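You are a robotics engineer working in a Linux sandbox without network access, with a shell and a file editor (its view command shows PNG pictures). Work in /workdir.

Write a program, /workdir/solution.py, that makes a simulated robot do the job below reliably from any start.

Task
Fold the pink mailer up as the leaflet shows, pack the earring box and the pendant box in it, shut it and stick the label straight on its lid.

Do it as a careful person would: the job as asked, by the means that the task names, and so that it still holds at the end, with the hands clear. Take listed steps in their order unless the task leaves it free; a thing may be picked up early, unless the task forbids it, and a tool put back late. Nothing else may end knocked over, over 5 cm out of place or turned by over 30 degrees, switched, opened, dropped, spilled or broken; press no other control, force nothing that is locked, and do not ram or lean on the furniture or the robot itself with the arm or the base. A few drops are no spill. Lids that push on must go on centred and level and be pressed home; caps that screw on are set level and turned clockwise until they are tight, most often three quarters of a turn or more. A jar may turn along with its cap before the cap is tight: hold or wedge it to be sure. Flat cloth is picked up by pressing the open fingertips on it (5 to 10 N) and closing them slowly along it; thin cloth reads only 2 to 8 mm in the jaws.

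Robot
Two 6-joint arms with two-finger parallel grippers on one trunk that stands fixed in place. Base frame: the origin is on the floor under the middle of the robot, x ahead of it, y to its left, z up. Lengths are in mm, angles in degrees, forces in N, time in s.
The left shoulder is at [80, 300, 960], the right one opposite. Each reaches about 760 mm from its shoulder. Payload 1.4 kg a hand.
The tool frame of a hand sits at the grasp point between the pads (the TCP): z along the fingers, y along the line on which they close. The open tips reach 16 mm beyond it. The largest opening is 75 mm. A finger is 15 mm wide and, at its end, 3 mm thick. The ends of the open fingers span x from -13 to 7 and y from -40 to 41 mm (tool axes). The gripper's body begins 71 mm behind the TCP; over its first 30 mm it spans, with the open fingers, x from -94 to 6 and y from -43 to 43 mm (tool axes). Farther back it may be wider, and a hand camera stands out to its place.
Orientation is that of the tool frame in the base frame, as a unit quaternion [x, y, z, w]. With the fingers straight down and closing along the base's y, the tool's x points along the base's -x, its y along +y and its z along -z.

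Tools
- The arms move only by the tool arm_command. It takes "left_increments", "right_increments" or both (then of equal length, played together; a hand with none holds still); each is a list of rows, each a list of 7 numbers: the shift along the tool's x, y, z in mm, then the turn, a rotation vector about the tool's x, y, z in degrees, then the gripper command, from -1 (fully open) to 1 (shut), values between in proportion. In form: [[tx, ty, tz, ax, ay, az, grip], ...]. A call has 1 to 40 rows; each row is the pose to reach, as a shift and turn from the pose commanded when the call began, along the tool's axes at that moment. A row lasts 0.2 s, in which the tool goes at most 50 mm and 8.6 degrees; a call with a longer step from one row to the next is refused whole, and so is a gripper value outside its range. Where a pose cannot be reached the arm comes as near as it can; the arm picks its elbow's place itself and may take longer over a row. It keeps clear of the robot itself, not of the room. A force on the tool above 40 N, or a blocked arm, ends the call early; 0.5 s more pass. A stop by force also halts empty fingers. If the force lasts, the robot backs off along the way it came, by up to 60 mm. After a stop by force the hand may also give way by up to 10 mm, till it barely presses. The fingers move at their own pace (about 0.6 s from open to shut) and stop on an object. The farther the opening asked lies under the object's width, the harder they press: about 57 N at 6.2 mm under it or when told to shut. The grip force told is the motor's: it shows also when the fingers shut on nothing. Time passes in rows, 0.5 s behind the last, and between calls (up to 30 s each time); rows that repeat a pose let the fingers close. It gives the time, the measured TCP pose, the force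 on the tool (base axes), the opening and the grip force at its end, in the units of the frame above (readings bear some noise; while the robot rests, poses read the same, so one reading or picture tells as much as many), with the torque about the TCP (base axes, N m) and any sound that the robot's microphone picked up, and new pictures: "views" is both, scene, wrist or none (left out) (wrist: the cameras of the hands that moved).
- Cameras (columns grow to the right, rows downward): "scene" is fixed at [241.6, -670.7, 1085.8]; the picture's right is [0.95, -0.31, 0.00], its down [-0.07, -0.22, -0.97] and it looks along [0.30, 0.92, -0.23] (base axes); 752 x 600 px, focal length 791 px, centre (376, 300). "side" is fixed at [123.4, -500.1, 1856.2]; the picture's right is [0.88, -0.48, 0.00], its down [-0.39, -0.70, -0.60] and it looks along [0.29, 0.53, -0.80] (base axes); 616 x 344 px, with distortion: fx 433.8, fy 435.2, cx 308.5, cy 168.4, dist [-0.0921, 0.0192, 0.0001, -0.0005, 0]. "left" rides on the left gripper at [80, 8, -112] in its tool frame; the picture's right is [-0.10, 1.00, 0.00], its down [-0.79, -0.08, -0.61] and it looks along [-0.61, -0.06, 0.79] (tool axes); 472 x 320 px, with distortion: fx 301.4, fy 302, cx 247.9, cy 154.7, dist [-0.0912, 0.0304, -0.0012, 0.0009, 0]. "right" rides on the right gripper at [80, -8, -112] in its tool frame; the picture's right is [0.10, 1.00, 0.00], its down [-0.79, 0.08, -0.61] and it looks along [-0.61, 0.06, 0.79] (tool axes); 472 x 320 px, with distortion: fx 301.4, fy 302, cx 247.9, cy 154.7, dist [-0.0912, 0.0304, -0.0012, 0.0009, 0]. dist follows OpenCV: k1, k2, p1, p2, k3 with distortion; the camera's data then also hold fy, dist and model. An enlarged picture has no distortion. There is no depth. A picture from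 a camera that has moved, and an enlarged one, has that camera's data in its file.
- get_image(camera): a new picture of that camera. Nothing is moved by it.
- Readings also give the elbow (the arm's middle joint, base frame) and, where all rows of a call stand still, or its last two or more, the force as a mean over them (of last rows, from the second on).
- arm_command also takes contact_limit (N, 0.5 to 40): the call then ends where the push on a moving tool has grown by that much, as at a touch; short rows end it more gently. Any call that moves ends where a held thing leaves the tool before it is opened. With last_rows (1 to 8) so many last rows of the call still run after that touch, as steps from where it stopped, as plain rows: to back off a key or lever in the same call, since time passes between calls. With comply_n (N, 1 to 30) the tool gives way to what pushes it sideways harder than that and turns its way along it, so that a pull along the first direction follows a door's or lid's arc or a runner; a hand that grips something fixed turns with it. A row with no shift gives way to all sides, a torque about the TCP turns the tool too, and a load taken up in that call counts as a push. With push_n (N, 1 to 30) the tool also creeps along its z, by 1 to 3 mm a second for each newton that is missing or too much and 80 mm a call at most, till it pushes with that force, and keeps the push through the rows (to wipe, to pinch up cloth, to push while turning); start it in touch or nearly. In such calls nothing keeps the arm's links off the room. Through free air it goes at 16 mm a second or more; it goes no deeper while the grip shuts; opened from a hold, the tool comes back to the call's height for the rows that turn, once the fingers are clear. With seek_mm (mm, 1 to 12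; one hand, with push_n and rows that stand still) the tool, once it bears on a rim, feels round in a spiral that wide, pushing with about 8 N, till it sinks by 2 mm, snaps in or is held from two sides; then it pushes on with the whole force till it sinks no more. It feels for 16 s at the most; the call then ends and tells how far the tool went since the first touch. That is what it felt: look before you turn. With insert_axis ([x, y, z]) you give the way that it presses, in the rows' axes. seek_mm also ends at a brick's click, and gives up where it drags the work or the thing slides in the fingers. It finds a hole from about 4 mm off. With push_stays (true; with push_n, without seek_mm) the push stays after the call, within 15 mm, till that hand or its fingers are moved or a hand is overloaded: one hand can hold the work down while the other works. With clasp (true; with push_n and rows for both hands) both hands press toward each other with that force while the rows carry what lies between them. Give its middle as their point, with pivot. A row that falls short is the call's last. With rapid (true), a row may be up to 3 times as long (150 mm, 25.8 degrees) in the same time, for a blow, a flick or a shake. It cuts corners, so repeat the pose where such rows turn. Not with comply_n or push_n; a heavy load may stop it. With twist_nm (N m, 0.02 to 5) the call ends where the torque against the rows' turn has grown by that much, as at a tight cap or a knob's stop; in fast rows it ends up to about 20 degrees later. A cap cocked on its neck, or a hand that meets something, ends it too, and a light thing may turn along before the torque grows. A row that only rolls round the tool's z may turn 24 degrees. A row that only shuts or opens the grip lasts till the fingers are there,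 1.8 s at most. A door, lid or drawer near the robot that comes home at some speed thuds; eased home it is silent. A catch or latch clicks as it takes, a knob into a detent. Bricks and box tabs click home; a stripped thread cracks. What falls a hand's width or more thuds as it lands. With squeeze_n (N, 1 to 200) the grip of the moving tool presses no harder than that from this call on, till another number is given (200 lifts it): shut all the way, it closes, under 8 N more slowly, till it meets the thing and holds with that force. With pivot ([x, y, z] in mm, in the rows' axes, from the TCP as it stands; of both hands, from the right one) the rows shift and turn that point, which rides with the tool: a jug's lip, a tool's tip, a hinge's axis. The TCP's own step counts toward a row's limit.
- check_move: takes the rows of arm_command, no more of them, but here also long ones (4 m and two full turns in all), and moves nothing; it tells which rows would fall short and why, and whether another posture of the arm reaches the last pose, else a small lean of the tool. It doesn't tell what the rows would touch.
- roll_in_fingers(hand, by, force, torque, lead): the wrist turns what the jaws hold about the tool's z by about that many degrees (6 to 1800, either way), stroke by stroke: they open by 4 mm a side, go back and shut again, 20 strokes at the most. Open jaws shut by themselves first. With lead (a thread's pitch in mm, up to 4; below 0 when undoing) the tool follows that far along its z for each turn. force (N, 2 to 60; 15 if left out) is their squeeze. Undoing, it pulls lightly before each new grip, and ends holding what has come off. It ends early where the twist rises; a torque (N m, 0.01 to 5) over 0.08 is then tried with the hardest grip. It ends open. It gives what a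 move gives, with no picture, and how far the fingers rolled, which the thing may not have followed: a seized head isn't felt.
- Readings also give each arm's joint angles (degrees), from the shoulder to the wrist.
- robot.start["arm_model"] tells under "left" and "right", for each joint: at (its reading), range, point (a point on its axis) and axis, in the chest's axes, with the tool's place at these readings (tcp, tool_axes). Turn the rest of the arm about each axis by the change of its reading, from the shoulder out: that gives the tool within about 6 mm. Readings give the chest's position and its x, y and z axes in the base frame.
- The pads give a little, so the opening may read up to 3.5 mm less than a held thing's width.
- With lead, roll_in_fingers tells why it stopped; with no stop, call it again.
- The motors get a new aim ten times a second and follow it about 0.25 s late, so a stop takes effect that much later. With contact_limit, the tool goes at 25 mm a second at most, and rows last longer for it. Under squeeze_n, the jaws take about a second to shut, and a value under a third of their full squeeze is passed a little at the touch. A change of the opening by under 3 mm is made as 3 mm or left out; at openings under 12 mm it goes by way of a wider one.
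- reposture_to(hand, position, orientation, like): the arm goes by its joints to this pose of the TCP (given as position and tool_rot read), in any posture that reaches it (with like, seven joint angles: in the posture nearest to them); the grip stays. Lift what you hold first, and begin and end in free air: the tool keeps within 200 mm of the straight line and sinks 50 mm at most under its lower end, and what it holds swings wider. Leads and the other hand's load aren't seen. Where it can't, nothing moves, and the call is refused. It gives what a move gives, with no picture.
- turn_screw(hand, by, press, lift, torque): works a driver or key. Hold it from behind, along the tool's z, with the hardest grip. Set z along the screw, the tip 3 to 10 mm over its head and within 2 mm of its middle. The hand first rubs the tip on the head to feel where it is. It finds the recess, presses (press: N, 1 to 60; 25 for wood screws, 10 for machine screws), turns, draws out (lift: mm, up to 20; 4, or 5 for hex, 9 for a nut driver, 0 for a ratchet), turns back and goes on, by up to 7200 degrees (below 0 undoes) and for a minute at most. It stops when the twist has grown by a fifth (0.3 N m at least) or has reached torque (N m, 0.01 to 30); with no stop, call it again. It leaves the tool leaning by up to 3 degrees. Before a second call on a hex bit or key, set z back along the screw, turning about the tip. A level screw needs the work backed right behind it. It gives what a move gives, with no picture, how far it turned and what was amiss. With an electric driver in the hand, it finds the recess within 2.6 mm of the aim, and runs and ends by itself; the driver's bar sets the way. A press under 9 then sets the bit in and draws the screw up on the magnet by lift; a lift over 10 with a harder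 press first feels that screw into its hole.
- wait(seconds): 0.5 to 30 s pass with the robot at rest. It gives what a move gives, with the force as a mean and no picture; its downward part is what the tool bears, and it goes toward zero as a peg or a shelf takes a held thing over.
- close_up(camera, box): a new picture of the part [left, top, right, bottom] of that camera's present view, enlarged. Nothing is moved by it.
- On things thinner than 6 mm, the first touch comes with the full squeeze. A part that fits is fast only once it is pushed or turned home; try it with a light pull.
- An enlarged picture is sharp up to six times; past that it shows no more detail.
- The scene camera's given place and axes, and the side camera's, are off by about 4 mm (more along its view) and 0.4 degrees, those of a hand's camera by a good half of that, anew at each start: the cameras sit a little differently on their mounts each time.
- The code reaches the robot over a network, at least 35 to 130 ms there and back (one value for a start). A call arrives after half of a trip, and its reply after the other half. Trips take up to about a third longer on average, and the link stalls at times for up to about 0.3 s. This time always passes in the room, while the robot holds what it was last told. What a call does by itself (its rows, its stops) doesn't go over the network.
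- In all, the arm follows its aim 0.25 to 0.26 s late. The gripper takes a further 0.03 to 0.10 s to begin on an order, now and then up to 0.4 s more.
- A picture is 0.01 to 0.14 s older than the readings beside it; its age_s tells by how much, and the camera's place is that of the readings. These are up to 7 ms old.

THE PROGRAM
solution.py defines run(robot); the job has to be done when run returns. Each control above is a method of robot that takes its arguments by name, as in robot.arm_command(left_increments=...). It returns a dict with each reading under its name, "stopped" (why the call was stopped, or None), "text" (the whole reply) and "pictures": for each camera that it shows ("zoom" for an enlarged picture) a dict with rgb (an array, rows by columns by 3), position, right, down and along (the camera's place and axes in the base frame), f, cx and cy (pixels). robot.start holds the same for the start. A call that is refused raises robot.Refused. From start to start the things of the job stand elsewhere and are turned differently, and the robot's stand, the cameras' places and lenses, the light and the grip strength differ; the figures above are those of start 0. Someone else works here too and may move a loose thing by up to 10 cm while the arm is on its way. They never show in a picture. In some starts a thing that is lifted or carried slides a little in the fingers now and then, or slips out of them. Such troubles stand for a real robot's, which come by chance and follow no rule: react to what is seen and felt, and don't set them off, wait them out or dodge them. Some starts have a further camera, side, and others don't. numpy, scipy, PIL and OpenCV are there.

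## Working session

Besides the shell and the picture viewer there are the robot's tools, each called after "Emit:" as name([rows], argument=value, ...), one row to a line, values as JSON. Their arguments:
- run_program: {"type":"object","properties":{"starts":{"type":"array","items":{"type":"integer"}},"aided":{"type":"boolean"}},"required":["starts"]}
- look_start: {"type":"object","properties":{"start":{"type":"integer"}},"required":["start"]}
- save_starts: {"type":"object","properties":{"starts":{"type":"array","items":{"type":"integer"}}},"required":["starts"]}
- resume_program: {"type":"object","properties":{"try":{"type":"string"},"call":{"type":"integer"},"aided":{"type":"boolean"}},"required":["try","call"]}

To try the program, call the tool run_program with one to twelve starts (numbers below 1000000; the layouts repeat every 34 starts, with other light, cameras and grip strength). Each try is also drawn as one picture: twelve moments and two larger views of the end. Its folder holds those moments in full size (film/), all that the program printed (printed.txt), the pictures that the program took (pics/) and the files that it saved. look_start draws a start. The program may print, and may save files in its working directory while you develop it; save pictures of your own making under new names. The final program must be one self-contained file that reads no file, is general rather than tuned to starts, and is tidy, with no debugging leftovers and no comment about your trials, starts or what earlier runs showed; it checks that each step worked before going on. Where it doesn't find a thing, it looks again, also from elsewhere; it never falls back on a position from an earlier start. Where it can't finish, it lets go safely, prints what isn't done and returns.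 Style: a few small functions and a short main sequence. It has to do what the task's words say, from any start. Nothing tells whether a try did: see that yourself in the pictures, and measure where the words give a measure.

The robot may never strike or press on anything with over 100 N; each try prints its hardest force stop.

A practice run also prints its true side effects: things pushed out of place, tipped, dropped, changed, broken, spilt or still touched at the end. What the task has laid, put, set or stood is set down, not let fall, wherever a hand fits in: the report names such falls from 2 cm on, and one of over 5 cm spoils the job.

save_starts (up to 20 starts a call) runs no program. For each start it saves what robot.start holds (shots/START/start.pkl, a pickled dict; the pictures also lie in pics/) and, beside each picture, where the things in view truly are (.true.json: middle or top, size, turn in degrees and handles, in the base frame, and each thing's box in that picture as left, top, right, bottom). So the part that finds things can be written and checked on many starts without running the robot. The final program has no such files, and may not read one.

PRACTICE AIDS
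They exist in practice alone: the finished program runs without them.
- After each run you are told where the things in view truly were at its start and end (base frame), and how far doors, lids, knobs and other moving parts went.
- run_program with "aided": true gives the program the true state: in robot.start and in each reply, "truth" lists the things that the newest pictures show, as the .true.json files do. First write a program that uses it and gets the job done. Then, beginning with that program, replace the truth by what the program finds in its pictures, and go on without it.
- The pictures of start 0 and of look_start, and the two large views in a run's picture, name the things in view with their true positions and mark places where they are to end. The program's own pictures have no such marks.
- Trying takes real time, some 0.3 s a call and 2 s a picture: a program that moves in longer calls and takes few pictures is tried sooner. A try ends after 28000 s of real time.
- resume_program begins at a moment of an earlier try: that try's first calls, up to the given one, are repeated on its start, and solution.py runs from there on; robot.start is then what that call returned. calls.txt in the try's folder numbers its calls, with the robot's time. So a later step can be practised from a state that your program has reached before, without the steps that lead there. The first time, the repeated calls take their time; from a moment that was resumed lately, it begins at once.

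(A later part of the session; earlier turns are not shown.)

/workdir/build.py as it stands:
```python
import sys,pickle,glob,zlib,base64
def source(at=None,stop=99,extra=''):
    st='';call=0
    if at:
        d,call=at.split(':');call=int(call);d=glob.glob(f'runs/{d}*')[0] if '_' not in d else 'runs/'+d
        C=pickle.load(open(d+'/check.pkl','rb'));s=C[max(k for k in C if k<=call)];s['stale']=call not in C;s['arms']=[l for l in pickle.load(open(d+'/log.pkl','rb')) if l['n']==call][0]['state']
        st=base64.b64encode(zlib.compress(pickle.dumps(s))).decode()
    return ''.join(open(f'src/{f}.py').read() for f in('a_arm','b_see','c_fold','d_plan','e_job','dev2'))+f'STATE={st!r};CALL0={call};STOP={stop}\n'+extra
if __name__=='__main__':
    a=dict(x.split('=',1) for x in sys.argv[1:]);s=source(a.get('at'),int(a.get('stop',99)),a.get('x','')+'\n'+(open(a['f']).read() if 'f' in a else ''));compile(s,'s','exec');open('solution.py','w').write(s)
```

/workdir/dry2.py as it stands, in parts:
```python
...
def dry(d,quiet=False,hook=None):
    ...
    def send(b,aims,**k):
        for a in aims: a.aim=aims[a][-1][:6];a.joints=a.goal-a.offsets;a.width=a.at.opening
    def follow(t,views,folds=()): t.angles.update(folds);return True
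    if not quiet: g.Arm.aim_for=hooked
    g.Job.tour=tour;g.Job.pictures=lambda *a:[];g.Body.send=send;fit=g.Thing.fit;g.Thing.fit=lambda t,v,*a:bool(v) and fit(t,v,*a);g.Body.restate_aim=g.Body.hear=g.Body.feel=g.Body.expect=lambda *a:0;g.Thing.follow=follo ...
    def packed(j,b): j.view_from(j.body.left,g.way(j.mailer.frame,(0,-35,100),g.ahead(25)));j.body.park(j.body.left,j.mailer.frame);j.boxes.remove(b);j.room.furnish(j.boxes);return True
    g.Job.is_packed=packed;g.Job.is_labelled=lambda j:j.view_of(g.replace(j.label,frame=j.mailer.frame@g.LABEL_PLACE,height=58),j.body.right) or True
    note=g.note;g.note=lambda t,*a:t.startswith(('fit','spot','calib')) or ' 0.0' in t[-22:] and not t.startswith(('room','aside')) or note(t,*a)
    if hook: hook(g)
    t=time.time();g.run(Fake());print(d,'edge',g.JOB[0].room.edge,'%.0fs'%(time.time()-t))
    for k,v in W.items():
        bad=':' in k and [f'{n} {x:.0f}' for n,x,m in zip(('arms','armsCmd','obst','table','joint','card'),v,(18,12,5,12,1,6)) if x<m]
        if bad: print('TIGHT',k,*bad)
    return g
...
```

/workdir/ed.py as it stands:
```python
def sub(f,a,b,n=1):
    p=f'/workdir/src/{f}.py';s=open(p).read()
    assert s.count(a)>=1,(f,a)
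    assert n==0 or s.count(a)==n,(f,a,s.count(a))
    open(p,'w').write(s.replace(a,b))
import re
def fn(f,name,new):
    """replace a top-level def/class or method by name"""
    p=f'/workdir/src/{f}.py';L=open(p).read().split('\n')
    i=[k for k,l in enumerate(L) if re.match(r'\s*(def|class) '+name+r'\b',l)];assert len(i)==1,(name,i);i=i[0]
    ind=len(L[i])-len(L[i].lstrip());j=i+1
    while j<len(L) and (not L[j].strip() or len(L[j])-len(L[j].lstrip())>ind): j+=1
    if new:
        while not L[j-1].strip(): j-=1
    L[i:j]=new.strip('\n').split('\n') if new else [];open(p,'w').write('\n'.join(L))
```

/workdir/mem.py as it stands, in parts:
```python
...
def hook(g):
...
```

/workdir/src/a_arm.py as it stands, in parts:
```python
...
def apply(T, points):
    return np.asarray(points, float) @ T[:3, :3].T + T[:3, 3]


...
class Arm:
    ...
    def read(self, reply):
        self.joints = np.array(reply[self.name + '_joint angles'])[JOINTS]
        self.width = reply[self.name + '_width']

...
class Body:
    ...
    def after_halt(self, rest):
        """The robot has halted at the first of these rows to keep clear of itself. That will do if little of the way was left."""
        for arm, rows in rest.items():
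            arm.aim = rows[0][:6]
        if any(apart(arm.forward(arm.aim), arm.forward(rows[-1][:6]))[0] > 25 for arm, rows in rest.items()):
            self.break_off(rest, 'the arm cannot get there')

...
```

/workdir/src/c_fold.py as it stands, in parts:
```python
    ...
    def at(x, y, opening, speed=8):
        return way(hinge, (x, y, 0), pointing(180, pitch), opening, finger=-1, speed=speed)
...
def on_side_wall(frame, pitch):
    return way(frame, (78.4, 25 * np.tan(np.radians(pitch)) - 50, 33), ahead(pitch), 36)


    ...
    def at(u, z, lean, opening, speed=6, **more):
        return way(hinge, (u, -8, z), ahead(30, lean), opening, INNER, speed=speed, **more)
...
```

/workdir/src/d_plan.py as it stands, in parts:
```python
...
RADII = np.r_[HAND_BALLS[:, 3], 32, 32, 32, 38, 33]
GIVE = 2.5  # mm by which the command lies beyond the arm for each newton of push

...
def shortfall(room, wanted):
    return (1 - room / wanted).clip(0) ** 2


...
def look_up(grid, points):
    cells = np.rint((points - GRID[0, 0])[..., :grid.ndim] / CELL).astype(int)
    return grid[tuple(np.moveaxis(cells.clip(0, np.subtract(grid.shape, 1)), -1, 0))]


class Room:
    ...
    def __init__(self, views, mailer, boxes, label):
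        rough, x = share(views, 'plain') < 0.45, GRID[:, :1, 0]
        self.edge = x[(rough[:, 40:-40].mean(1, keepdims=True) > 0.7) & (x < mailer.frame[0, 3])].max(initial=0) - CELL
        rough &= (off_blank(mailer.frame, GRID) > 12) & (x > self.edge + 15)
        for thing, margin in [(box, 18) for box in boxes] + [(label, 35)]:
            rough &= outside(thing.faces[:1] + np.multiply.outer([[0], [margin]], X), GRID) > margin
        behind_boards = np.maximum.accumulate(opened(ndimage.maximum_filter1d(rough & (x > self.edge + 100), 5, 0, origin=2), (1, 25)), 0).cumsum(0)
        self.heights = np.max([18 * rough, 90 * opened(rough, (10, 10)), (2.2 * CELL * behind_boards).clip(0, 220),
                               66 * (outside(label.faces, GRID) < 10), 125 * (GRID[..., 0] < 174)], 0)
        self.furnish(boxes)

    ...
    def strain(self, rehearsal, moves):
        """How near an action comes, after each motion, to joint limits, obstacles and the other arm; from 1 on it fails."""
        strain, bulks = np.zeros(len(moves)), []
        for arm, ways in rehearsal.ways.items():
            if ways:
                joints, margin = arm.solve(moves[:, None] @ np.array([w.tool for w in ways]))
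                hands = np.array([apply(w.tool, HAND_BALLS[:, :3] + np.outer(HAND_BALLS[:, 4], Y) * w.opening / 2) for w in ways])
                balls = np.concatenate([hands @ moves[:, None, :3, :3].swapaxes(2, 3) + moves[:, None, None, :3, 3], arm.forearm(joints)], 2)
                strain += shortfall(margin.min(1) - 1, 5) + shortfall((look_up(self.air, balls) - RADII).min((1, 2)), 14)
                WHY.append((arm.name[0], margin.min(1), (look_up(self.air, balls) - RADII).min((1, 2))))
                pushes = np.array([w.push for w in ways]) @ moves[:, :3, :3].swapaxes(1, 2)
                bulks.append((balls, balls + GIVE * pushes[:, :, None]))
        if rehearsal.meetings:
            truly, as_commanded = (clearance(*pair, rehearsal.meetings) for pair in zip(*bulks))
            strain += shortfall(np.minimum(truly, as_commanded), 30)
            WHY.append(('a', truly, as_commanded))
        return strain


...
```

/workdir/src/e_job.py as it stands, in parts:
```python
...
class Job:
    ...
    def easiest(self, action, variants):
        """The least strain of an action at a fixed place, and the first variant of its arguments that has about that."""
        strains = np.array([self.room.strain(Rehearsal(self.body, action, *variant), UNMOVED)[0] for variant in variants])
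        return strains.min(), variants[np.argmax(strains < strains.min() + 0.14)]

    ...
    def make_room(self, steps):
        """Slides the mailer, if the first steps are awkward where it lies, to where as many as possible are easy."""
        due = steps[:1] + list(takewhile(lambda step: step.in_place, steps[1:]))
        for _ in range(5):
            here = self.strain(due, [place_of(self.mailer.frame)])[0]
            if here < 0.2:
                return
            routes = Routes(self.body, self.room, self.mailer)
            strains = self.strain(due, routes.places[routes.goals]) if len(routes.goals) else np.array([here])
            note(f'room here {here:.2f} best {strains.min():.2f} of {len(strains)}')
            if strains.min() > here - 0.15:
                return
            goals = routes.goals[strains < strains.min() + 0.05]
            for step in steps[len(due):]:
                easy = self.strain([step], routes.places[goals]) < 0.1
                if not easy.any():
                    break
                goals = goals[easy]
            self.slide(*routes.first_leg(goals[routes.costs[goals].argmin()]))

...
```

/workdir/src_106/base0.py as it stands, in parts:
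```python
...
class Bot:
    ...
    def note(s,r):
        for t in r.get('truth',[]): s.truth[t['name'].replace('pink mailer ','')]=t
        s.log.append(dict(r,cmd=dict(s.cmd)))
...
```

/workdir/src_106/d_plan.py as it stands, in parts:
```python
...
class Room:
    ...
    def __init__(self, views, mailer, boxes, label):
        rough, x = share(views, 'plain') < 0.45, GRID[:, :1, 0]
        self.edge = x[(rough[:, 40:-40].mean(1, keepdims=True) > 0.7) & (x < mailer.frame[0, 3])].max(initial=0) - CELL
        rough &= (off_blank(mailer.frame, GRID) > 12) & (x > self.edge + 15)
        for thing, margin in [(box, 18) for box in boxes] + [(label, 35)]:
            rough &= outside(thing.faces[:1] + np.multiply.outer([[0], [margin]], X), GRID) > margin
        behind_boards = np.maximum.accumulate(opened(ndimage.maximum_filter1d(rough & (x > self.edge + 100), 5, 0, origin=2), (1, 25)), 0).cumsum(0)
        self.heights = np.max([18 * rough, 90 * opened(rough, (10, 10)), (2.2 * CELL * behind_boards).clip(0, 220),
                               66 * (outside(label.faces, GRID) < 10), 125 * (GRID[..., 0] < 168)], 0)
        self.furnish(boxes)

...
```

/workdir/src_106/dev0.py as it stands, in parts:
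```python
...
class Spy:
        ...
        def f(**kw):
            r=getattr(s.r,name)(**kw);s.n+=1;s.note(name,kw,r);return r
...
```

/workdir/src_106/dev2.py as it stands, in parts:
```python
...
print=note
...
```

```bash
cd /workdir && python - <<'EOF'
from ed import *
sub('c_fold',"25 * np.tan(np.radians(pitch)) - 50","pitch / 3 - 41")
sub('d_plan',"GRID[..., 0] < 174","GRID[..., 0] < 168")
sub('d_plan',"GIVE = 2.5 ","GUARD = np.array([189, 0, 865])  # the robot halts a command that takes a ball's middle behind and below this\nGIVE = 2.5 ")
sub('d_plan',"""                WHY.append((arm.name[0], margin.min(1), (look_up(self.air, balls) - RADII).min((1, 2))))
""","""                x, _, z = np.moveaxis(balls - apply(arm.base, GUARD), -1, 0)
                strain += shortfall((x + 2 * z.clip(0)).min((1, 2)), 22)
                WHY.append((arm.name[0], margin.min(1), (look_up(self.air, balls) - RADII).min((1, 2)), (x + 2 * z.clip(0)).min((1, 2))))
""")
sub('a_arm',"[0] > 25 for arm, rows","[0] > 30 + 70 * arm.at.push.any() for arm, rows")
s=open('dry2.py').read()
s=s.replace("    if hook: hook(g)\n","""    for nm in('pick','peeling'):
        def w(j,*a,f=getattr(g.Job,nm),nm=nm):
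            if nm=='pick':
                x=j.easiest(g.pick_box,[a])[0]
                if x>.1: note(f'PICK {x:.2f} {g.WHY[-1]}')
            r=f(j,*a)
            if nm=='peeling' and sys._getframe(1).f_code.co_name=='fetch_label' and r[0]>.1: j.easiest(g.peel_label,[r[1]]);note(f'PEEL {r[0]:.2f} {g.WHY[-1]}')
            return r
        setattr(g.Job,nm,w)
    if hook: hook(g)
""")
open('dry2.py','w').write(s)
EOF
cat > dr.sh <<'EOF'
#!/bin/bash
# dry runs of the given tries, two at a time
printf '%s\n' "$@" | xargs -P2 -I{} sh -c "python dry2.py {} -q 2>&1 | sed -E 's/^[0-9]+ //; s/array//g; s/ of [0-9]+//; s/room here/r/; s/slide (.)[a-z]+ \[[^]]*\]/\1/; s/\. / /g; s/\.\]/]/g; s/crease a back ear/ear/; s/ box here//; /^go/d' | tr -s ' ' | paste -sd'|' | sed 's/ |/|/g; s/\[ /[/g'"
EOF
chmod +x dr.sh; ./dr.sh $(ls runs | grep ^108_) 106_start64 106_start52 106_start63 106_start66
```

```text
aside pendant 0.30 grasp 0.00 best 0.11 [635 320 -70]|aside earring 0.63 grasp 0.00 best 0.07 [575 460 -90]|unreachable left [577 460 847] [-17 65 32 64 85 -16] -1|ear 0.00 [-1, 22, 1, 1, 25, 36, 42]|r 42.63 best 0.00|l [393 94 -78]|r 2.34 best 0.00|l [378 79 -88]|PEEL 2.25 ('r', ([55.2]), ([-7]), ([219.51]))|DONE|108_start65 edge 240.0 26s
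aside earring 0.47 grasp 0.00 best 0.13 [525 300 -90]|aside pendant 37.80 grasp 0.50 best 0.21 [525 440 -90]|PICK 0.50 ('l', ([24.7]), ([9.26]), ([8.31]))|ear 0.00 [1, 22, 1, 1, 25, 36, 42]|r 16.37 best 0.00|r [369 -4 -123]|r 12.97 best 0.00|l [339 -4 -88]|r 2.53 best 0.01|r [369 -19 -123]|r 48.03 best 0.00|l [384 -4 -93]|r 19.30 best 0.00|r [384 -4 -78]|PEEL 2.25 ('r', ([44.13]), ([-7]), ([205.75]))|DONE|108_start67 edge 190.0 31s
aside pendant 3.80 grasp 0.00 best 0.18 [415 340 -90]|aside earring 3.46 grasp 0.00 best 0.17 [435 420 -110]|ear 0.00 [1, 22, 1, 1, 25, 36, 42]|r 25.77 best 0.00|r [458 20 -105]|r 26.22 best 0.00|r [413 5 -90]|PEEL 2.25 ('r', ([55.82]), ([-7]), ([279.19]))|DONE|108_start69 edge 340.0 24s
aside earring 1.19 grasp 0.00 best 0.10 [375 340 -150]|aside pendant 25.69 grasp 0.06 best 0.20 [355 420 -150]|ear 0.00 [-1, 42, -1, -1, 25, 36, 42]|r 56.75 best 0.00|r [399 43 -92]|r 0.23 best 0.23|stick the label on 0.23 []|PEEL 2.25 ('r', ([10.1]), ([-7]), ([61.45]))|DONE|108_start71 edge 280.0 28s
aside earring 2.54 grasp 0.00 best 0.09 [620 420 -110]|aside pendant 0.41 grasp 0.00 best 0.07 [360 480 -110]|ear 0.00 [-1, 22, 1, 1, 25, 36, 42]|stand the front wall up 0.19 [1, 15]|r 24.74 best 0.00|r [428 7 -85]|PEEL 2.25 ('r', ([41.83]), ([-7]), ([222.52]))|DONE|108_start73 edge 285.0 24s
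ear 0.17 [-1, 42, -1, 1, -140, 104, 49]|r 211.53 best 0.00|l [437 115 -90]|r 0.93 best 0.00|r [437 -20 -70]|r 0.74 best 0.00|l [437 70 -80]|r 0.23 best 0.23|stick the label on 0.23 []|PEEL 2.36 ('r', ([47.23]), ([-7]), ([14.83]))|DONE|108_start76 edge 245.0 23s
aside pendant 1.40 grasp 0.00 best 0.14 [360 360 -150]|aside earring 1.28 grasp 0.00 best 0.12 [600 260 -50]|unreachable left [602 261 847] [5 65 31 70 104 44] -2|ear 0.21 [1, 22, -1, -1, 25, 36, 42]|r 54.68 best 0.00|r [441 -4 184]|r 54.83 best 0.00|l [426 -4 -96]|PEEL 2.25 ('r', ([12.22]), ([-7]), ([130.7]))|DONE|108_start78 edge 285.0 24s
aside pendant 2.33 grasp 0.00 best 0.18 [525 360 -70]|aside earring 1.74 grasp 0.00 best 0.16 [525 460 -110]|ear 0.00 [-1, 22, 1, 1, 25, 36, 42]|r 45.92 best 0.00|l [366 124 -58]|r 19.06 best 0.00|l [366 139 -93]|r 0.36 best 0.00|l [351 4 -88]|PEEL 2.25 ('r', ([24.74]), ([-7]), ([143.1]))|DONE|108_start79 edge 190.0 24s
aside pendant 1.02 grasp 0.00 best 0.07 [525 320 -90]|aside earring 6.93 grasp 0.00 best 0.05 [305 320 -30]|PICK 0.11 ('l', ([35.77]), ([9.26]), ([39.6]))|ear 0.00 [1, 32, 1, 1, -20, 36, 42]|r 28.08 best 0.09|l [355 30 -126]|r 38.74 best 0.00|r [340 -0 -86]|r 3.40 best 0.64|l [385 45 -131]|r 0.64 best 0.64|stand the back wall up and roll a side wall 0.64 [-1]|r 57.38 best 0.00|l [400 15 -96]|PEEL 2.25 ('r', ([27.78]), ([-7]), ([109.49]))|DONE|108_start84 edge 190.0 26s
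ear 0.04 [1, 22, 1, 1, 25, 36, 42]|r 38.52 best 0.14|r [389 103 -106]|stand the front wall up 0.14 [-1, 15]|r 2.00 best 0.00|l [374 13 -91]|PEEL 2.25 ('r', ([42.24]), ([-7]), ([170.57]))|DONE|108_start89 edge 235.0 22s
aside pendant 0.83 grasp 0.00 best 0.14 [315 340 -150]|aside earring 26.62 grasp 0.00 best 0.10 [575 260 -90]|ear 0.00 [1, 22, 1, 1, 25, 36, 42]|r 0.25 best 0.00|r [406 -11 -83]|PEEL 2.25 ('r', ([49.41]), ([-7]), ([169.14]))|DONE|108_start96 edge 240.0 23s
aside pendant 1.13 grasp 0.00 best 0.31 [525 340 -90]|aside earring 1.48 grasp 0.00 best 0.13 [505 420 -50]|ear 0.00 [-1, 22, -1, -1, 25, 36, 42]|r 57.90 best 0.00|l [437 3 -13]|r 56.70 best 0.00|r [392 3 -123]|r 2.09 best 0.00|r [377 3 -93]|r 14.18 best 0.00|l [332 -27 -78]|PEEL 2.25 ('r', ([38.88]), ([-7]), ([218.84]))|DONE|108_start92 edge 190.0 29s
aside pendant 5.45 grasp 0.00 best 0.08 [625 380 -90]|ear 0.00 [-1, 22, 1, 1, 25, 36, 42]|r 24.57 best 0.00|l [426 25 -83]|r 4.20 best 0.00|l [396 10 -88]|stick the label on 0.10 []|PEEL 2.25 ('r', ([19.4]), ([-7]), ([179.24]))|DONE|106_start52 edge 290.0 26s
aside pendant 2.24 grasp 0.00 best 0.15 [315 340 -30]|aside earring 0.75 grasp 0.00 best 0.12 [315 440 -130]|ear 0.00 [-1, 22, -1, -1, 25, 36, 42]|r 84.70 best 0.00|l [449 7 -3]|r 56.43 best 0.00|r [419 37 -83]|r 0.69 best 0.69|stick the label on 0.69 []|PEEL 2.57 ('r', ([12.5]), ([-7]), ([9.48]))|DONE|106_start64 edge 240.0 28s
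aside pendant 0.37 grasp 0.00 best 0.03 [545 320 -130]|ear 0.00 [1, 22, 1, 1, 25, 36, 42]|r 0.96 best 0.00|l [437 5 -80]|PEEL 2.25 ('r', ([56.94]), ([-7]), ([283.28]))|DONE|106_start66 edge 290.0 25s
aside earring 1.44 grasp 0.00 best 0.06 [470 460 -130]|aside pendant 24.43 grasp 0.00 best 0.31 [590 360 -150]|ear 0.00 [-1, 22, 1, 1, 25, 36, 42]|r 25.30 best 0.30|l [454 -19 -88]|r 0.35 best 0.30|stand the back wall up and roll a side wall 0.31 [1]|r 23.97 best 0.13|l [469 11 -68]|PEEL 2.25 ('r', ([24.25]), ([-7]), ([377.69]))|DONE|106_start63 edge 395.0 27s
```

```bash
cd /workdir && for d in 108_start84 108_start67 108_start92; do grep -E "room here|slide|^[0-9]+ (stand|roll the|crease the|fold a front)" runs/$d/notes.txt | sed -E 's/^[0-9]+ //; s/ of [0-9]+//; s/room here/r/; s/slide (.)[a-z]+ \[[^]]*\]/\1/; s/\. / /g; s/\.\]/]/g; s/(stand|roll|crease|fold) (the|a) //' | tr -s ' ' | paste -sd'|'; done; cat > y1.py <<'EOF'
import dry2,sys,numpy as np
def hook(g):
    f=g.Job.easiest
    def e(j,act,vs):
        r=f(j,act,vs)
        if r[0]>.2 and act not in(g.pick_box,g.peel_label): g.WHY.clear();f(j,act,[r[1]]);print('WHY',act.__name__,[(w[0],*[round(float(x[0])) for x in w[1:]]) for w in g.WHY])
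        return r
    g.Job.easiest=e
for d in sys.argv[1:]: dry2.dry(d,True,hook)
EOF
(python y1.py 108_start84 106_start64 | grep WHY & python y1.py 106_start63 108_start71 | grep WHY; wait)
```

```text
r 21.23 best 0.15 |r [ 354 30 -125] |r 0.46 best 0.07 |l [ 366 15 -120] |front wall up 0.10 [-1, 15] |r 7.77 best 0.00 |r [342 2 -88] |r 0.21 best 0.00 |l [331 4 -92] |front ear in 0.00 [1] |front ear in 0.00 [-1] |other back ear 0.00 [-1] |r 1.81 best 0.00 |r [ 382 36 -129] |back wall up and roll a side wall 0.01 [-1] |r 25.72 best 0.00 |l [370 -8 -95] |other side wall 0.12 [1, 28] 
r 10.11 best 0.00 |r [ 370 26 -123] |front wall up 0.00 [-1, 15] |r 9.99 best 0.00 |l [359 41 -89] |r 0.21 best 0.00 |r [345 28 -89] |front ear in 0.00 [1] |front ear in 0.00 [-1] |other back ear 0.00 [-1] |back wall up and roll a side wall 0.00 [-1] |r 0.62 best 0.00 |l [405 18 -78] |other side wall 0.00 [1, 40] 
r 57.95 best 0.00 |l [438 5 -13] |r 56.60 best 0.00 |r [406 84 -72] |front wall up 0.20 [-1, 23] |r 0.21 best 0.00 |r [378 -51 -86] |front ear in 0.00 [1] |r 0.21 best 0.00 |r [382 -3 -80] |front ear in 0.00 [-1] |r 0.21 best 0.00 |l [386 -3 -86] |other back ear 0.00 [-1] |back wall up and roll a side wall 0.00 [-1] |other side wall 0.00 [1, 40] 
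WHY raise_back_wall [('l', 3, 10, 124), ('r', 7, 20, 111), ('a', 51, 51)]
WHY stick_label [('l', 28, 124, 234), ('r', 37, 44, 73), ('a', 18, 16)]
WHY raise_back_wall [('l', 9, 27, 148), ('r', 3, 40, 10), ('a', 34, 34)]
WHY stick_label [('l', 29, 119, 242), ('r', 34, 64, 97), ('a', 6, 5)]
```

```bash
cd /workdir && python - <<'EOF'
from ed import *
sub('e_job',"if here < 0.2:","if here < 0.25:")
EOF
python build.py at=108_start79:217 stop=8 x="TRIES=4"
```

```text
(no output)
```

Emit:
resume_program(try="108_start79", call=217, aided=true)

```text
start 79: the program ran to its end; ended at 762 s after 89 calls; force stops 0; side effects: none; picture: runs/109_start79/film.png
truly, at the start (base frame, mm): pink mailer middle [320.0, 170.0, 741.0], turned -108.0 degrees; earring box middle [328.0, 339.0, 751.0], turned 101.0 degrees; pink mailer inside top [324.0, 169.0, 742.0], turned -108.0 degrees; pendant box middle [524.0, 206.0, 751.0], turned 105.0 degrees; label middle [464.0, -223.0, 802.0], turned -109.0 degrees; pink mailer right inner wall middle [268.0, 6.0, 741.0], turned to -0.0 degrees (shut 90.0, open 0.0); pink mailer right wall top middle [277.0, 36.0, 741.0], turned to -0.0 degrees (shut 90.0, open 0.0); pink mailer right outer wall middle [287.0, 65.0, 741.0], turned to -0.0 degrees (shut 90.0, open 0.0); pink mailer right back ear middle [364.0, 51.0, 741.0], turned to 0.0 degrees (shut 90.0, open 0.0); pink mailer right front ear middle [215.0, 98.0, 741.0], turned to -0.0 degrees (shut 90.0, open 0.0); pink mailer left wall top middle [363.0, 305.0, 741.0], turned to -0.0 degrees (shut 90.0, open 0.0); pink mailer left inner wall middle [372.0, 334.0, 741.0], turned to -0.0 degrees (shut 90.0, open 0.0); pink mailer left front ear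 middle [276.0, 290.0, 741.0], turned to -0.0 degrees (shut 90.0, open 0.0); pink mailer left outer wall middle [353.0, 275.0, 741.0], turned to -0.0 degrees (shut 90.0, open 0.0); daisy clay bead middle [335.0, 420.0, 748.0], turned -90.0 degrees; pink mailer right lid wing middle [444.0, 32.0, 741.0], turned to 0.0 degrees (shut 90.0, open 0.0)
truly, at the end (base frame, mm): pink mailer middle [360.0, 96.0, 741.0], turned -90.0 degrees; earring box middle [355.0, 134.0, 751.0], turned 0.0 degrees; pink mailer inside top [364.0, 96.0, 742.0], turned -90.0 degrees; pendant box middle [364.0, 66.0, 751.0], turned 87.0 degrees; label middle [464.0, -223.0, 802.0], turned -109.0 degrees; daisy clay bead middle [335.0, 420.0, 748.0], turned -90.0 degrees; pink mailer right lid wing middle [413.0, 2.0, 850.0], turned to 0.6 degrees (shut 90.0, open 0.0); pink mailer left lid wing middle [412.0, 190.0, 850.0], turned to 1.2 degrees (shut 90.0, open 0.0); pink mailer right wall top middle [360.0, 17.0, 799.0], turned to 88.8 degrees (shut 90.0, open 0.0); pink mailer left wall top middle [360.0, 175.0, 799.0], turned to 87.6 degrees (shut 90.0, open 0.0); white clay bead middle [405.0, 420.0, 745.0], turned -90.0 degrees; pink mailer right front ear middle [331.0, 18.0, 768.0], turned to 89.5 degrees (shut 90.0, open 0.0); pink mailer right outer wall middle [360.0, 15.0, 770.0], turned to 89.5 degrees (shut 90.0, open 0.0); pink mailer left front ear middle [331.0, 175.0, 768.0], turned to 89.5 degrees (shut 90.0, open 0.0); pink mailer right inner wall middle [360.0, 20.0, 771.0], turned to 90.5 degrees (shut 90.0, open 0.0); brass spacer bead middle [335.0, 480.0, 744.0], turned -90.0 degrees
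truly, parts that move: pink mailer right inner wall turns from 90 (shut) to 0 (open) degrees: -0 at the start, -0 to 103.7 on the way, 90.5 at the end; pink mailer right wall top turns from 90 (shut) to 0 (open) degrees: -0 at the start, -0 to 101.3 on the way, 88.8 at the end; pink mailer right outer wall turns from 90 (shut) to 0 (open) degrees: -0 at the start, -2.1 to 90 on the way, 89.5 at the end; pink mailer right back ear turns from 90 (shut) to 0 (open) degrees: 0 at the start, -0.6 to 172 on the way, 89.4 at the end; pink mailer right front ear turns from 90 (shut) to 0 (open) degrees: -0 at the start, -75.3 to 172.1 on the way, 89.5 at the end; pink mailer left wall top turns from 90 (shut) to 0 (open) degrees: -0 at the start, -0 to 99.9 on the way, 87.6 at the end; pink mailer left inner wall turns from 90 (shut) to 0 (open) degrees: -0 at the start, -0 to 104.2 on the way, 91.7 at the end; pink mailer left front ear turns from 90 (shut) to 0 (open) degrees: -0 at the start, -75.3 to 172.1 on the way, 89.5 at the end
306 DONE
```

```bash
cd /workdir; python ns.py 109 79 | cut -c1-3000
```

```text
== 109_start79 217 roll the other side wall 0.00 [1, 16] M356,98,-89 | 223 under [112.2 -8.6 7.2] F91 B87 lBE90 rBE88 rO8 rT4 rI4 | 224 roll rBE91 rO90 rT101 rI12 | 227 pinched 6.0 rT77 rI104 M358,95,-89 | 229 seated 6.0 | 231 pinched 6.0 rT86 rI94 | 232 !! heard click | 233 seated 5.8 rT89 | rI90 | 243 pack the pendant box 0.00 [1] | 247 gripped [-0.6 -4.4 0.2] | 248 box 46.8 | 251 box 46.8 | 260 inside 0.73 black 0.00 | 261 pack the earring box 0.00 [-1] | 265 aside earring box here 2.21 grasp 0.00 best 0.14 [505 360 -30] | 267 gripped [-4.7 -2.5 1.9] | 267 pack the earring box: the left fingers stand 53.6 mm apart | 278 pack the earring box 0.00 [-1] | 282 aside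 earring box here 2.22 grasp 0.00 best 0.14 [505 360 -30] | 284 gripped [-3.7 -0.4 1.8] | 285 box 51.0 | 286 box 51.0 | 292 gripped [-2.7 -0.2 0.3] | 293 box 48.6 | 296 box 48.6 | M361,95,-90 | 305 inside 0.52 black 0.52 | 306 DONE
```

```bash
cd /workdir && python build.py x="TRIES=5"
```

```text
(no output)
```

Emit:
run_program(starts=[68,70,72,74,75,77,80,81,83,118,90,126], aided=true)

```text
start 68: the program ran to its end; ended at 955 s after 374 calls; force stops 0; side effects: none; picture: runs/110_start68/film.png
truly, at the start (base frame, mm): pink mailer middle [469.0, 100.0, 741.0], turned -128.0 degrees; earring box middle [446.0, 298.0, 749.0], turned 168.0 degrees; pink mailer inside top [473.0, 98.0, 742.0], turned -128.0 degrees; pendant box middle [551.0, 358.0, 749.0], turned -48.0 degrees; label middle [582.0, -185.0, 802.0], turned -103.0 degrees; pink mailer right inner wall middle [363.0, -35.0, 741.0], turned to -0.0 degrees (shut 90.0, open 0.0); pink mailer front wall middle [407.0, 150.0, 741.0], turned to 0.0 degrees (shut 90.0, open 0.0); pink mailer right wall top middle [382.0, -11.0, 741.0], turned to -0.0 degrees (shut 90.0, open 0.0); pink mailer left front ear middle [470.0, 228.0, 741.0], turned to -0.0 degrees (shut 90.0, open 0.0); pink mailer right front ear middle [346.0, 70.0, 741.0], turned to -0.0 degrees (shut 90.0, open 0.0); pink mailer right outer wall middle [401.0, 14.0, 741.0], turned to -0.0 degrees (shut 90.0, open 0.0); pink mailer left outer wall middle [538.0, 187.0, 741.0], turned to -0.0 degrees (shut 90.0, open 0.0); pink mailer right back ear middle [468.0, -27.0, 741.0], turned to 0.0 degrees (shut 90.0, open 0.0); pink mailer left wall top middle [557.0, 211.0, 741.0], turned to -0.0 degrees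 (shut 90.0, open 0.0); pink mailer left inner wall middle [576.0, 235.0, 741.0], turned to -0.0 degrees (shut 90.0, open 0.0); daisy clay bead middle [485.0, 470.0, 748.0], turned -90.0 degrees
truly, at the end (base frame, mm): pink mailer middle [415.0, 1.0, 741.0], turned -79.0 degrees; earring box middle [406.0, 38.0, 751.0], turned 101.0 degrees; pendant box middle [423.0, -24.0, 751.0], turned -78.0 degrees; label middle [421.0, -25.0, 798.0], turned -80.0 degrees; pink mailer left wall top middle [401.0, 79.0, 799.0], turned to 89.8 degrees (shut 90.0, open 0.0); pink mailer right wall top middle [430.0, -76.0, 799.0], turned to 89.2 degrees (shut 90.0, open 0.0); pink mailer right front ear middle [401.0, -81.0, 769.0], turned to 89.4 degrees (shut 90.0, open 0.0); pink mailer left front ear middle [372.0, 73.0, 769.0], turned to 89.4 degrees (shut 90.0, open 0.0); pink mailer left outer wall middle [400.0, 81.0, 770.0], turned to 89.5 degrees (shut 90.0, open 0.0); pink mailer left inner wall middle [401.0, 76.0, 771.0], turned to 89.4 degrees (shut 90.0, open 0.0); pink mailer left lid wing middle [402.0, 72.0, 775.0], turned to 90.4 degrees (shut 90.0, open 0.0); black clay slug middle [485.0, -320.0, 747.0], turned -90.0 degrees; pink mailer left back ear middle [429.0, 84.0, 768.0], turned to 89.5 degrees (shut 90.0, open 0.0); pink mailer right outer wall middle [430.0, -78.0, 770.0], turned to 89.5 degrees (shut 90.0, open 0.0); pink mailer right lid wing middle [429.0, -70.0, 775.0], turned to 89.0 degrees (shut 90.0, open 0.0); pink mailer right inner wall middle [429.0, -73.0, 771.0], turned to 90.1 degrees (shut 90.0, open 0.0)
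truly, parts that move: pink mailer right inner wall turns from 90 (shut) to 0 (open) degrees: -0 at the start, -0 to 105.5 on the way, 90.1 at the end; pink mailer front wall turns from 90 (shut) to 0 (open) degrees: 0 at the start, 0 to 164.1 on the way, 89.4 at the end; pink mailer right wall top turns from 90 (shut) to 0 (open) degrees: -0 at the start, -0 to 100.5 on the way, 89.2 at the end; pink mailer left front ear turns from 90 (shut) to 0 (open) degrees: -0 at the start, -79 to 172.1 on the way, 89.4 at the end; pink mailer right front ear turns from 90 (shut) to 0 (open) degrees: -0 at the start, -79 to 172.1 on the way, 89.4 at the end; pink mailer right outer wall turns from 90 (shut) to 0 (open) degrees: -0 at the start, -1 to 89.7 on the way, 89.5 at the end; pink mailer left outer wall turns from 90 (shut) to 0 (open) degrees: -0 at the start, -0.1 to 90.4 on the way, 89.5 at the end; pink mailer right back ear turns from 90 (shut) to 0 (open) degrees: 0 at the start, -0.6 to 172 on the way, 89.5 at the end
374 DONE

start 70: the program ran to its end; ended at 983 s after 375 calls; force stops 0; side effects: none; picture: runs/110_start70/film.png
truly, at the start (base frame, mm): pink mailer middle [392.0, -14.0, 741.0], turned -72.0 degrees; earring box middle [458.0, 164.0, 749.0], turned -29.0 degrees; pink mailer inside top [395.0, -13.0, 742.0], turned -72.0 degrees; pendant box middle [578.0, 147.0, 751.0], turned -121.0 degrees; label middle [527.0, -309.0, 802.0], turned -105.0 degrees; brass spacer bead middle [375.0, 490.0, 744.0], turned -90.0 degrees; pen finial middle [375.0, 400.0, 747.0], turned -90.0 degrees; pink mailer right front ear middle [349.0, -134.0, 741.0], turned to -0.0 degrees (shut 90.0, open 0.0); pink mailer front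 wall middle [316.0, -39.0, 741.0], turned to 0.0 degrees (shut 90.0, open 0.0); brass spacer bead middle [385.0, 330.0, 744.0], turned -90.0 degrees; pink mailer right outer wall middle [426.0, -118.0, 741.0], turned to -0.0 degrees (shut 90.0, open 0.0); pink mailer right wall top middle [436.0, -148.0, 741.0], turned to -0.0 degrees (shut 90.0, open 0.0); pink mailer right inner wall middle [446.0, -177.0, 741.0], turned to -0.0 degrees (shut 90.0, open 0.0); marble pen holder middle [485.0, 430.0, 761.0], turned -90.0 degrees; daisy clay bead middle [385.0, 270.0, 748.0], turned -90.0 degrees; pink clay bead middle [455.0, 330.0, 746.0], turned -90.0 degrees
truly, at the end (base frame, mm): pink mailer middle [375.0, 17.0, 741.0], turned -96.0 degrees; earring box middle [382.0, 54.0, 751.0], turned 84.0 degrees; pink mailer inside top [379.0, 16.0, 742.0], turned -96.0 degrees; pendant box middle [375.0, -13.0, 751.0], turned -96.0 degrees; label middle [376.0, -7.0, 798.0], turned -96.0 degrees; daisy clay bead middle [385.0, 270.0, 748.0], turned -90.0 degrees; brass spacer bead middle [385.0, 330.0, 744.0], turned -90.0 degrees; pink mailer right wall top middle [368.0, -62.0, 799.0], turned to 88.3 degrees (shut 90.0, open 0.0); pink mailer left wall top middle [383.0, 95.0, 799.0], turned to 87.8 degrees (shut 90.0, open 0.0); pink mailer left front ear middle [354.0, 98.0, 769.0], turned to 89.4 degrees (shut 90.0, open 0.0); white clay bead middle [455.0, 270.0, 745.0], turned -90.0 degrees; pink mailer right front ear middle [339.0, -59.0, 769.0], turned to 89.4 degrees (shut 90.0, open 0.0); pink mailer right outer wall middle [367.0, -64.0, 770.0], turned to 89.5 degrees (shut 90.0, open 0.0); pen finial middle [375.0, 400.0, 747.0], turned -90.0 degrees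; pink mailer right inner wall middle [368.0, -59.0, 771.0], turned to 91.0 degrees (shut 90.0, open 0.0); pink mailer left outer wall middle [383.0, 97.0, 770.0], turned to 89.5 degrees (shut 90.0, open 0.0)
truly, parts that move: pink mailer right front ear turns from 90 (shut) to 0 (open) degrees: -0 at the start, -78.9 to 172.1 on the way, 89.4 at the end; pink mailer front wall turns from 90 (shut) to 0 (open) degrees: 0 at the start, 0 to 164.1 on the way, 89.3 at the end; pink mailer right outer wall turns from 90 (shut) to 0 (open) degrees: -0 at the start, -0 to 89.7 on the way, 89.5 at the end; pink mailer right wall top turns from 90 (shut) to 0 (open) degrees: -0 at the start, -0 to 100.4 on the way, 88.3 at the end; pink mailer right inner wall turns from 90 (shut) to 0 (open) degrees: -0 at the start, -0 to 105.4 on the way, 91 at the end; pink mailer left inner wall turns from 90 (shut) to 0 (open) degrees: -0 at the start, -0 to 104.5 on the way, 91.4 at the end; pink mailer left back ear turns from 90 (shut) to 0 (open) degrees: 0 at the start, -0.2 to 172 on the way, 89.5 at the end; pink mailer left wall top turns from 90 (shut) to 0 (open) degrees: -0 at the start, -0 to 102.9 on the way, 87.8 at the end
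375 DONE

start 72: the program ran to its end; ended at 939 s after 367 calls; force stops 0; side effects: none; picture: runs/110_start72/film.png
truly, at the start (base frame, mm): pink mailer middle [448.0, 54.0, 741.0], turned -114.0 degrees; earring box middle [450.0, 297.0, 749.0], turned -178.0 degrees; pink mailer inside top [452.0, 52.0, 742.0], turned -114.0 degrees; pendant box middle [632.0, 194.0, 749.0], turned -37.0 degrees; label middle [626.0, -235.0, 802.0], turned -111.0 degrees; pink mailer right inner wall middle [377.0, -103.0, 741.0], turned to -0.0 degrees (shut 90.0, open 0.0); pink mailer right wall top middle [390.0, -75.0, 741.0], turned to -0.0 degrees (shut 90.0, open 0.0); pink mailer right front ear middle [335.0, -5.0, 741.0], turned to -0.0 degrees (shut 90.0, open 0.0); pink mailer right outer wall middle [403.0, -46.0, 741.0], turned to -0.0 degrees (shut 90.0, open 0.0); pink mailer left front ear middle [418.0, 178.0, 741.0], turned to -0.0 degrees (shut 90.0, open 0.0); pink mailer right back ear middle [478.0, -70.0, 741.0], turned to 0.0 degrees (shut 90.0, open 0.0); pink mailer front wall middle [376.0, 87.0, 741.0], turned to 0.0 degrees (shut 90.0, open 0.0); pink mailer left outer wall middle [494.0, 154.0, 741.0], turned to -0.0 degrees (shut 90.0, open 0.0); pink mailer left wall top middle [507.0, 183.0, 741.0], turned to -0.0 degrees (shut 90.0, open 0.0); pink mailer left inner wall middle [519.0, 210.0, 741.0], turned to -0.0 degrees (shut 90.0, open 0.0); daisy clay bead middle [485.0, 370.0, 748.0], turned -90.0 degrees
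truly, at the end (base frame, mm): pink mailer middle [427.0, -1.0, 741.0], turned -81.0 degrees; earring box middle [420.0, 36.0, 751.0], turned 99.0 degrees; pink mailer inside top [431.0, -1.0, 742.0], turned -81.0 degrees; pendant box middle [433.0, -31.0, 751.0], turned -84.0 degrees; label middle [431.0, -27.0, 798.0], turned -80.0 degrees; pink mailer left wall top middle [415.0, 77.0, 799.0], turned to 88.4 degrees (shut 90.0, open 0.0); pink mailer right wall top middle [439.0, -79.0, 799.0], turned to 88.8 degrees (shut 90.0, open 0.0); pink mailer right front ear middle [410.0, -83.0, 769.0], turned to 89.4 degrees (shut 90.0, open 0.0); pink mailer left front ear middle [387.0, 72.0, 769.0], turned to 89.4 degrees (shut 90.0, open 0.0); pink mailer left outer wall middle [415.0, 79.0, 770.0], turned to 89.5 degrees (shut 90.0, open 0.0); pink mailer left inner wall middle [416.0, 74.0, 771.0], turned to 90.9 degrees (shut 90.0, open 0.0); pink mailer left lid wing middle [416.0, 70.0, 775.0], turned to 90.5 degrees (shut 90.0, open 0.0); pink mailer right outer wall middle [439.0, -82.0, 770.0], turned to 89.5 degrees (shut 90.0, open 0.0); pink mailer left back ear middle [443.0, 81.0, 768.0], turned to 89.5 degrees (shut 90.0, open 0.0); pink mailer right lid wing middle [438.0, -73.0, 775.0], turned to 89.0 degrees (shut 90.0, open 0.0); pink mailer right inner wall middle [438.0, -76.0, 771.0], turned to 90.4 degrees (shut 90.0, open 0.0)
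truly, parts that move: pink mailer right inner wall turns from 90 (shut) to 0 (open) degrees: -0 at the start, -0 to 104.9 on the way, 90.4 at the end; pink mailer right wall top turns from 90 (shut) to 0 (open) degrees: -0 at the start, -0 to 101.3 on the way, 88.8 at the end; pink mailer right front ear turns from 90 (shut) to 0 (open) degrees: -0 at the start, -77.8 to 172.1 on the way, 89.4 at the end; pink mailer right outer wall turns from 90 (shut) to 0 (open) degrees: -0 at the start, -1 to 90.4 on the way, 89.5 at the end; pink mailer left front ear turns from 90 (shut) to 0 (open) degrees: -0 at the start, -77.8 to 172.1 on the way, 89.4 at the end; pink mailer right back ear turns from 90 (shut) to 0 (open) degrees: 0 at the start, -0.7 to 172 on the way, 89.5 at the end; pink mailer front wall turns from 90 (shut) to 0 (open) degrees: 0 at the start, 0 to 163.7 on the way, 89.4 at the end; pink mailer left outer wall turns from 90 (shut) to 0 (open) degrees: -0 at the start, -0 to 89.6 on the way, 89.5 at the end
367 DONE

start 74: the program ran to its end; ended at 757 s after 316 calls; force stops 0; side effects: order earrings is still touched; picture: runs/110_start74/film.png
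truly, at the start (base frame, mm): pink mailer middle [308.0, -19.0, 741.0], turned -110.0 degrees; earring box middle [438.0, 205.0, 749.0], turned -85.0 degrees; pink mailer inside top [311.0, -20.0, 742.0], turned -110.0 degrees; pendant box middle [540.0, 191.0, 749.0], turned 14.0 degrees; label middle [444.0, -318.0, 802.0], turned -65.0 degrees; pink mailer right back ear middle [346.0, -140.0, 741.0], turned to 0.0 degrees (shut 90.0, open 0.0); pink mailer right lid wing middle [425.0, -163.0, 741.0], turned to 0.0 degrees (shut 90.0, open 0.0); pink mailer right wall top middle [258.0, -151.0, 741.0], turned to -0.0 degrees (shut 90.0, open 0.0); pink mailer right outer wall middle [269.0, -122.0, 741.0], turned to -0.0 degrees (shut 90.0, open 0.0); pink mailer right inner wall middle [247.0, -180.0, 741.0], turned to -0.0 degrees (shut 90.0, open 0.0); label stand middle [446.0, -317.0, 771.0], turned -65.0 degrees; pink mailer back wall middle [383.0, -47.0, 741.0], turned to -0.0 degrees (shut 90.0, open 0.0); pink mailer lid middle [456.0, -74.0, 741.0], turned to -0.0 degrees (shut 90.0, open 0.0); pen finial middle [325.0, 450.0, 747.0], turned -90.0 degrees; pink mailer right front ear middle [199.0, -86.0, 741.0], turned to -0.0 degrees (shut 90.0, open 0.0); brass spacer bead middle [325.0, 540.0, 744.0], turned -90.0 degrees
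truly, at the end (base frame, mm): pink mailer middle [359.0, -8.0, 741.0], turned -87.0 degrees; earring box middle [346.0, 23.0, 835.0], turned 93.0 degrees; pink mailer inside top [363.0, -7.0, 742.0], turned -87.0 degrees; pendant box middle [359.0, -40.0, 751.0], turned 90.0 degrees; label middle [444.0, -318.0, 802.0], turned -65.0 degrees; pink mailer left wall top middle [354.0, 71.0, 799.0], turned to 88.7 degrees (shut 90.0, open 0.0); pink mailer lid middle [409.0, -5.0, 849.0], turned to 1.1 degrees (shut 90.0, open 0.0); pink mailer left inner wall middle [354.0, 68.0, 771.0], turned to 90.6 degrees (shut 90.0, open 0.0); pink mailer front wall middle [308.0, -10.0, 770.0], turned to 90.6 degrees (shut 90.0, open 0.0); pink mailer left outer wall middle [354.0, 73.0, 770.0], turned to 89.5 degrees (shut 90.0, open 0.0); pink mailer left lid wing middle [404.0, 89.0, 850.0], turned to 1.2 degrees (shut 90.0, open 0.0); pink mailer left front ear middle [326.0, 69.0, 768.0], turned to 89.5 degrees (shut 90.0, open 0.0); pink mailer left back ear middle [383.0, 72.0, 769.0], turned to 89.5 degrees (shut 90.0, open 0.0); pink mailer back wall middle [410.0, -5.0, 770.0], turned to 89.5 degrees (shut 90.0, open 0.0); pink mailer tuck flap middle [408.0, -5.0, 925.0], turned to 0.3 degrees (shut 90.0, open 0.0); pink mailer right wall top middle [363.0, -86.0, 799.0], turned to 87.6 degrees (shut 90.0, open 0.0)
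truly, parts that move: pink mailer right back ear turns from 90 (shut) to 0 (open) degrees: 0 at the start, 0 to 172 on the way, 89.4 at the end; pink mailer right lid wing turns from 90 (shut) to 0 (open) degrees: 0 at the start, 0 to 0.7 on the way, 0.6 at the end; pink mailer right wall top turns from 90 (shut) to 0 (open) degrees: -0 at the start, -0 to 100.3 on the way, 87.6 at the end; pink mailer right outer wall turns from 90 (shut) to 0 (open) degrees: -0 at the start, -0.1 to 90.3 on the way, 89.5 at the end; pink mailer right inner wall turns from 90 (shut) to 0 (open) degrees: -0 at the start, -0 to 105.2 on the way, 91.7 at the end; pink mailer back wall turns from 90 (shut) to 0 (open) degrees: -0 at the start, -1.2 to 91.7 on the way, 89.5 at the end; pink mailer lid turns from 90 (shut) to 0 (open) degrees: -0 at the start, -0.3 to 2.4 on the way, 1.1 at the end; pink mailer right front ear turns from 90 (shut) to 0 (open) degrees: -0 at the start, -78 to 172.1 on the way, 89.5 at the end
316 GAVE UP pack the earring box

start 75: the program ran to its end; ended at 992 s after 392 calls; force stops 0; side effects: none; picture: runs/110_start75/film.png
truly, at the start (base frame, mm): pink mailer middle [464.0, -86.0, 741.0], turned 37.0 degrees; earring box middle [398.0, 223.0, 749.0], turned -177.0 degrees; pink mailer inside top [461.0, -83.0, 742.0], turned 37.0 degrees; pendant box middle [685.0, 240.0, 749.0], turned -10.0 degrees; label middle [545.0, -273.0, 802.0], turned -64.0 degrees; pink mailer left wall top middle [352.0, -172.0, 741.0], turned to -0.0 degrees (shut 90.0, open 0.0); pink mailer left outer wall middle [376.0, -153.0, 741.0], turned to -0.0 degrees (shut 90.0, open 0.0); pink mailer left inner wall middle [327.0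, -190.0, 741.0], turned to -0.0 degrees (shut 90.0, open 0.0); pink mailer tuck flap middle [321.0, 100.0, 741.0], turned to -0.0 degrees (shut 90.0, open 0.0); pink mailer left back ear middle [336.0, -85.0, 741.0], turned to 0.0 degrees (shut 90.0, open 0.0); pink mailer left front ear middle [431.0, -209.0, 741.0], turned to -0.0 degrees (shut 90.0, open 0.0); pink mailer right lid wing middle [441.0, 98.0, 741.0], turned to 0.0 degrees (shut 90.0, open 0.0); pink mailer lid middle [367.0, 40.0, 741.0], turned to -0.0 degrees (shut 90.0, open 0.0); pink mailer back wall middle [415.0, -22.0, 741.0], turned to -0.0 degrees (shut 90.0, open 0.0); pink mailer front wall middle [512.0, -149.0, 741.0], turned to 0.0 degrees (shut 90.0, open 0.0); pink mailer left lid wing middle [292.0, -16.0, 741.0], turned to 0.0 degrees (shut 90.0, open 0.0)
truly, at the end (base frame, mm): pink mailer middle [442.0, 13.0, 741.0], turned -74.0 degrees; earring box middle [434.0, 51.0, 751.0], turned 104.0 degrees; pink mailer inside top [445.0, 15.0, 742.0], turned -74.0 degrees; pendant box middle [451.0, -15.0, 751.0], turned -76.0 degrees; label middle [451.0, -8.0, 798.0], turned -74.0 degrees; pink mailer left wall top middle [420.0, 89.0, 799.0], turned to 89.0 degrees (shut 90.0, open 0.0); daisy clay bead middle [435.0, 370.0, 748.0], turned -90.0 degrees; pink mailer left outer wall middle [419.0, 91.0, 770.0], turned to 89.5 degrees (shut 90.0, open 0.0); pink mailer right front ear middle [436.0, -70.0, 769.0], turned to 89.4 degrees (shut 90.0, open 0.0); pink mailer right wall top middle [464.0, -62.0, 799.0], turned to 89.4 degrees (shut 90.0, open 0.0); pink mailer left front ear middle [392.0, 81.0, 769.0], turned to 89.4 degrees (shut 90.0, open 0.0); pink mailer left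 inner wall middle [421.0, 86.0, 771.0], turned to 90.3 degrees (shut 90.0, open 0.0); pink mailer left lid wing middle [422.0, 83.0, 775.0], turned to 90.4 degrees (shut 90.0, open 0.0); pink mailer left back ear middle [447.0, 97.0, 768.0], turned to 89.5 degrees (shut 90.0, open 0.0); pink mailer right outer wall middle [464.0, -64.0, 770.0], turned to 89.5 degrees (shut 90.0, open 0.0); pink mailer right lid wing middle [462.0, -57.0, 775.0], turned to 89.0 degrees (shut 90.0, open 0.0)
truly, parts that move: pink mailer left wall top turns from 90 (shut) to 0 (open) degrees: -0 at the start, -0 to 100.1 on the way, 89 at the end; pink mailer left outer wall turns from 90 (shut) to 0 (open) degrees: -0 at the start, -0.9 to 90.4 on the way, 89.5 at the end; pink mailer left inner wall turns from 90 (shut) to 0 (open) degrees: -0 at the start, -0 to 103.5 on the way, 90.3 at the end; pink mailer tuck flap turns from 90 (shut) to 0 (open) degrees: -0 at the start, -0.2 to 132.5 on the way, 88.1 at the end; pink mailer left back ear turns from 90 (shut) to 0 (open) degrees: 0 at the start, -0.5 to 172 on the way, 89.5 at the end; pink mailer left front ear turns from 90 (shut) to 0 (open) degrees: -0 at the start, -76.5 to 172.1 on the way, 89.4 at the end; pink mailer right lid wing turns from 90 (shut) to 0 (open) degrees: 0 at the start, 0 to 172.1 on the way, 89 at the end; pink mailer lid turns from 90 (shut) to 0 (open) degrees: -0 at the start, -35.8 to 91.5 on the way, 91.5 at the end
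392 DONE

start 77: the program ran to its end; ended at 861 s after 333 calls; force stops 0; side effects: none; picture: runs/110_start77/film.png
truly, at the start (base frame, mm): pink mailer middle [398.0, 17.0, 741.0], turned -76.0 degrees; earring box middle [448.0, 272.0, 749.0], turned 8.0 degrees; pink mailer inside top [402.0, 18.0, 742.0], turned -76.0 degrees; pendant box middle [369.0, 354.0, 749.0], turned 118.0 degrees; label middle [578.0, -218.0, 802.0], turned -81.0 degrees; pink mailer right front ear middle [347.0, -100.0, 741.0], turned to -0.0 degrees (shut 90.0, open 0.0); pink mailer front wall middle [321.0, -3.0, 741.0], turned to 0.0 degrees (shut 90.0, open 0.0); pink mailer right outer wall middle [426.0, -90.0, 741.0], turned to -0.0 degrees (shut 90.0, open 0.0); pink mailer right wall top middle [433.0, -120.0, 741.0], turned to -0.0 degrees (shut 90.0, open 0.0); pink mailer right inner wall middle [441.0, -149.0, 741.0], turned to -0.0 degrees (shut 90.0, open 0.0); pink mailer left front ear middle [297.0, 95.0, 741.0], turned to -0.0 degrees (shut 90.0, open 0.0); pink mailer left wall top middle [363.0, 154.0, 741.0], turned to -0.0 degrees (shut 90.0, open 0.0); pink mailer left inner wall middle [355.0, 183.0, 741.0], turned to -0.0 degrees (shut 90.0, open 0.0); pink mailer right back ear middle [499.0, -61.0, 741.0], turned to 0.0 degrees (shut 90.0, open 0.0); pink mailer left outer wall middle [370.0, 123.0, 741.0], turned to -0.0 degrees (shut 90.0, open 0.0); pink mailer back wall middle [476.0, 37.0, 741.0], turned to -0.0 degrees (shut 90.0, open 0.0)
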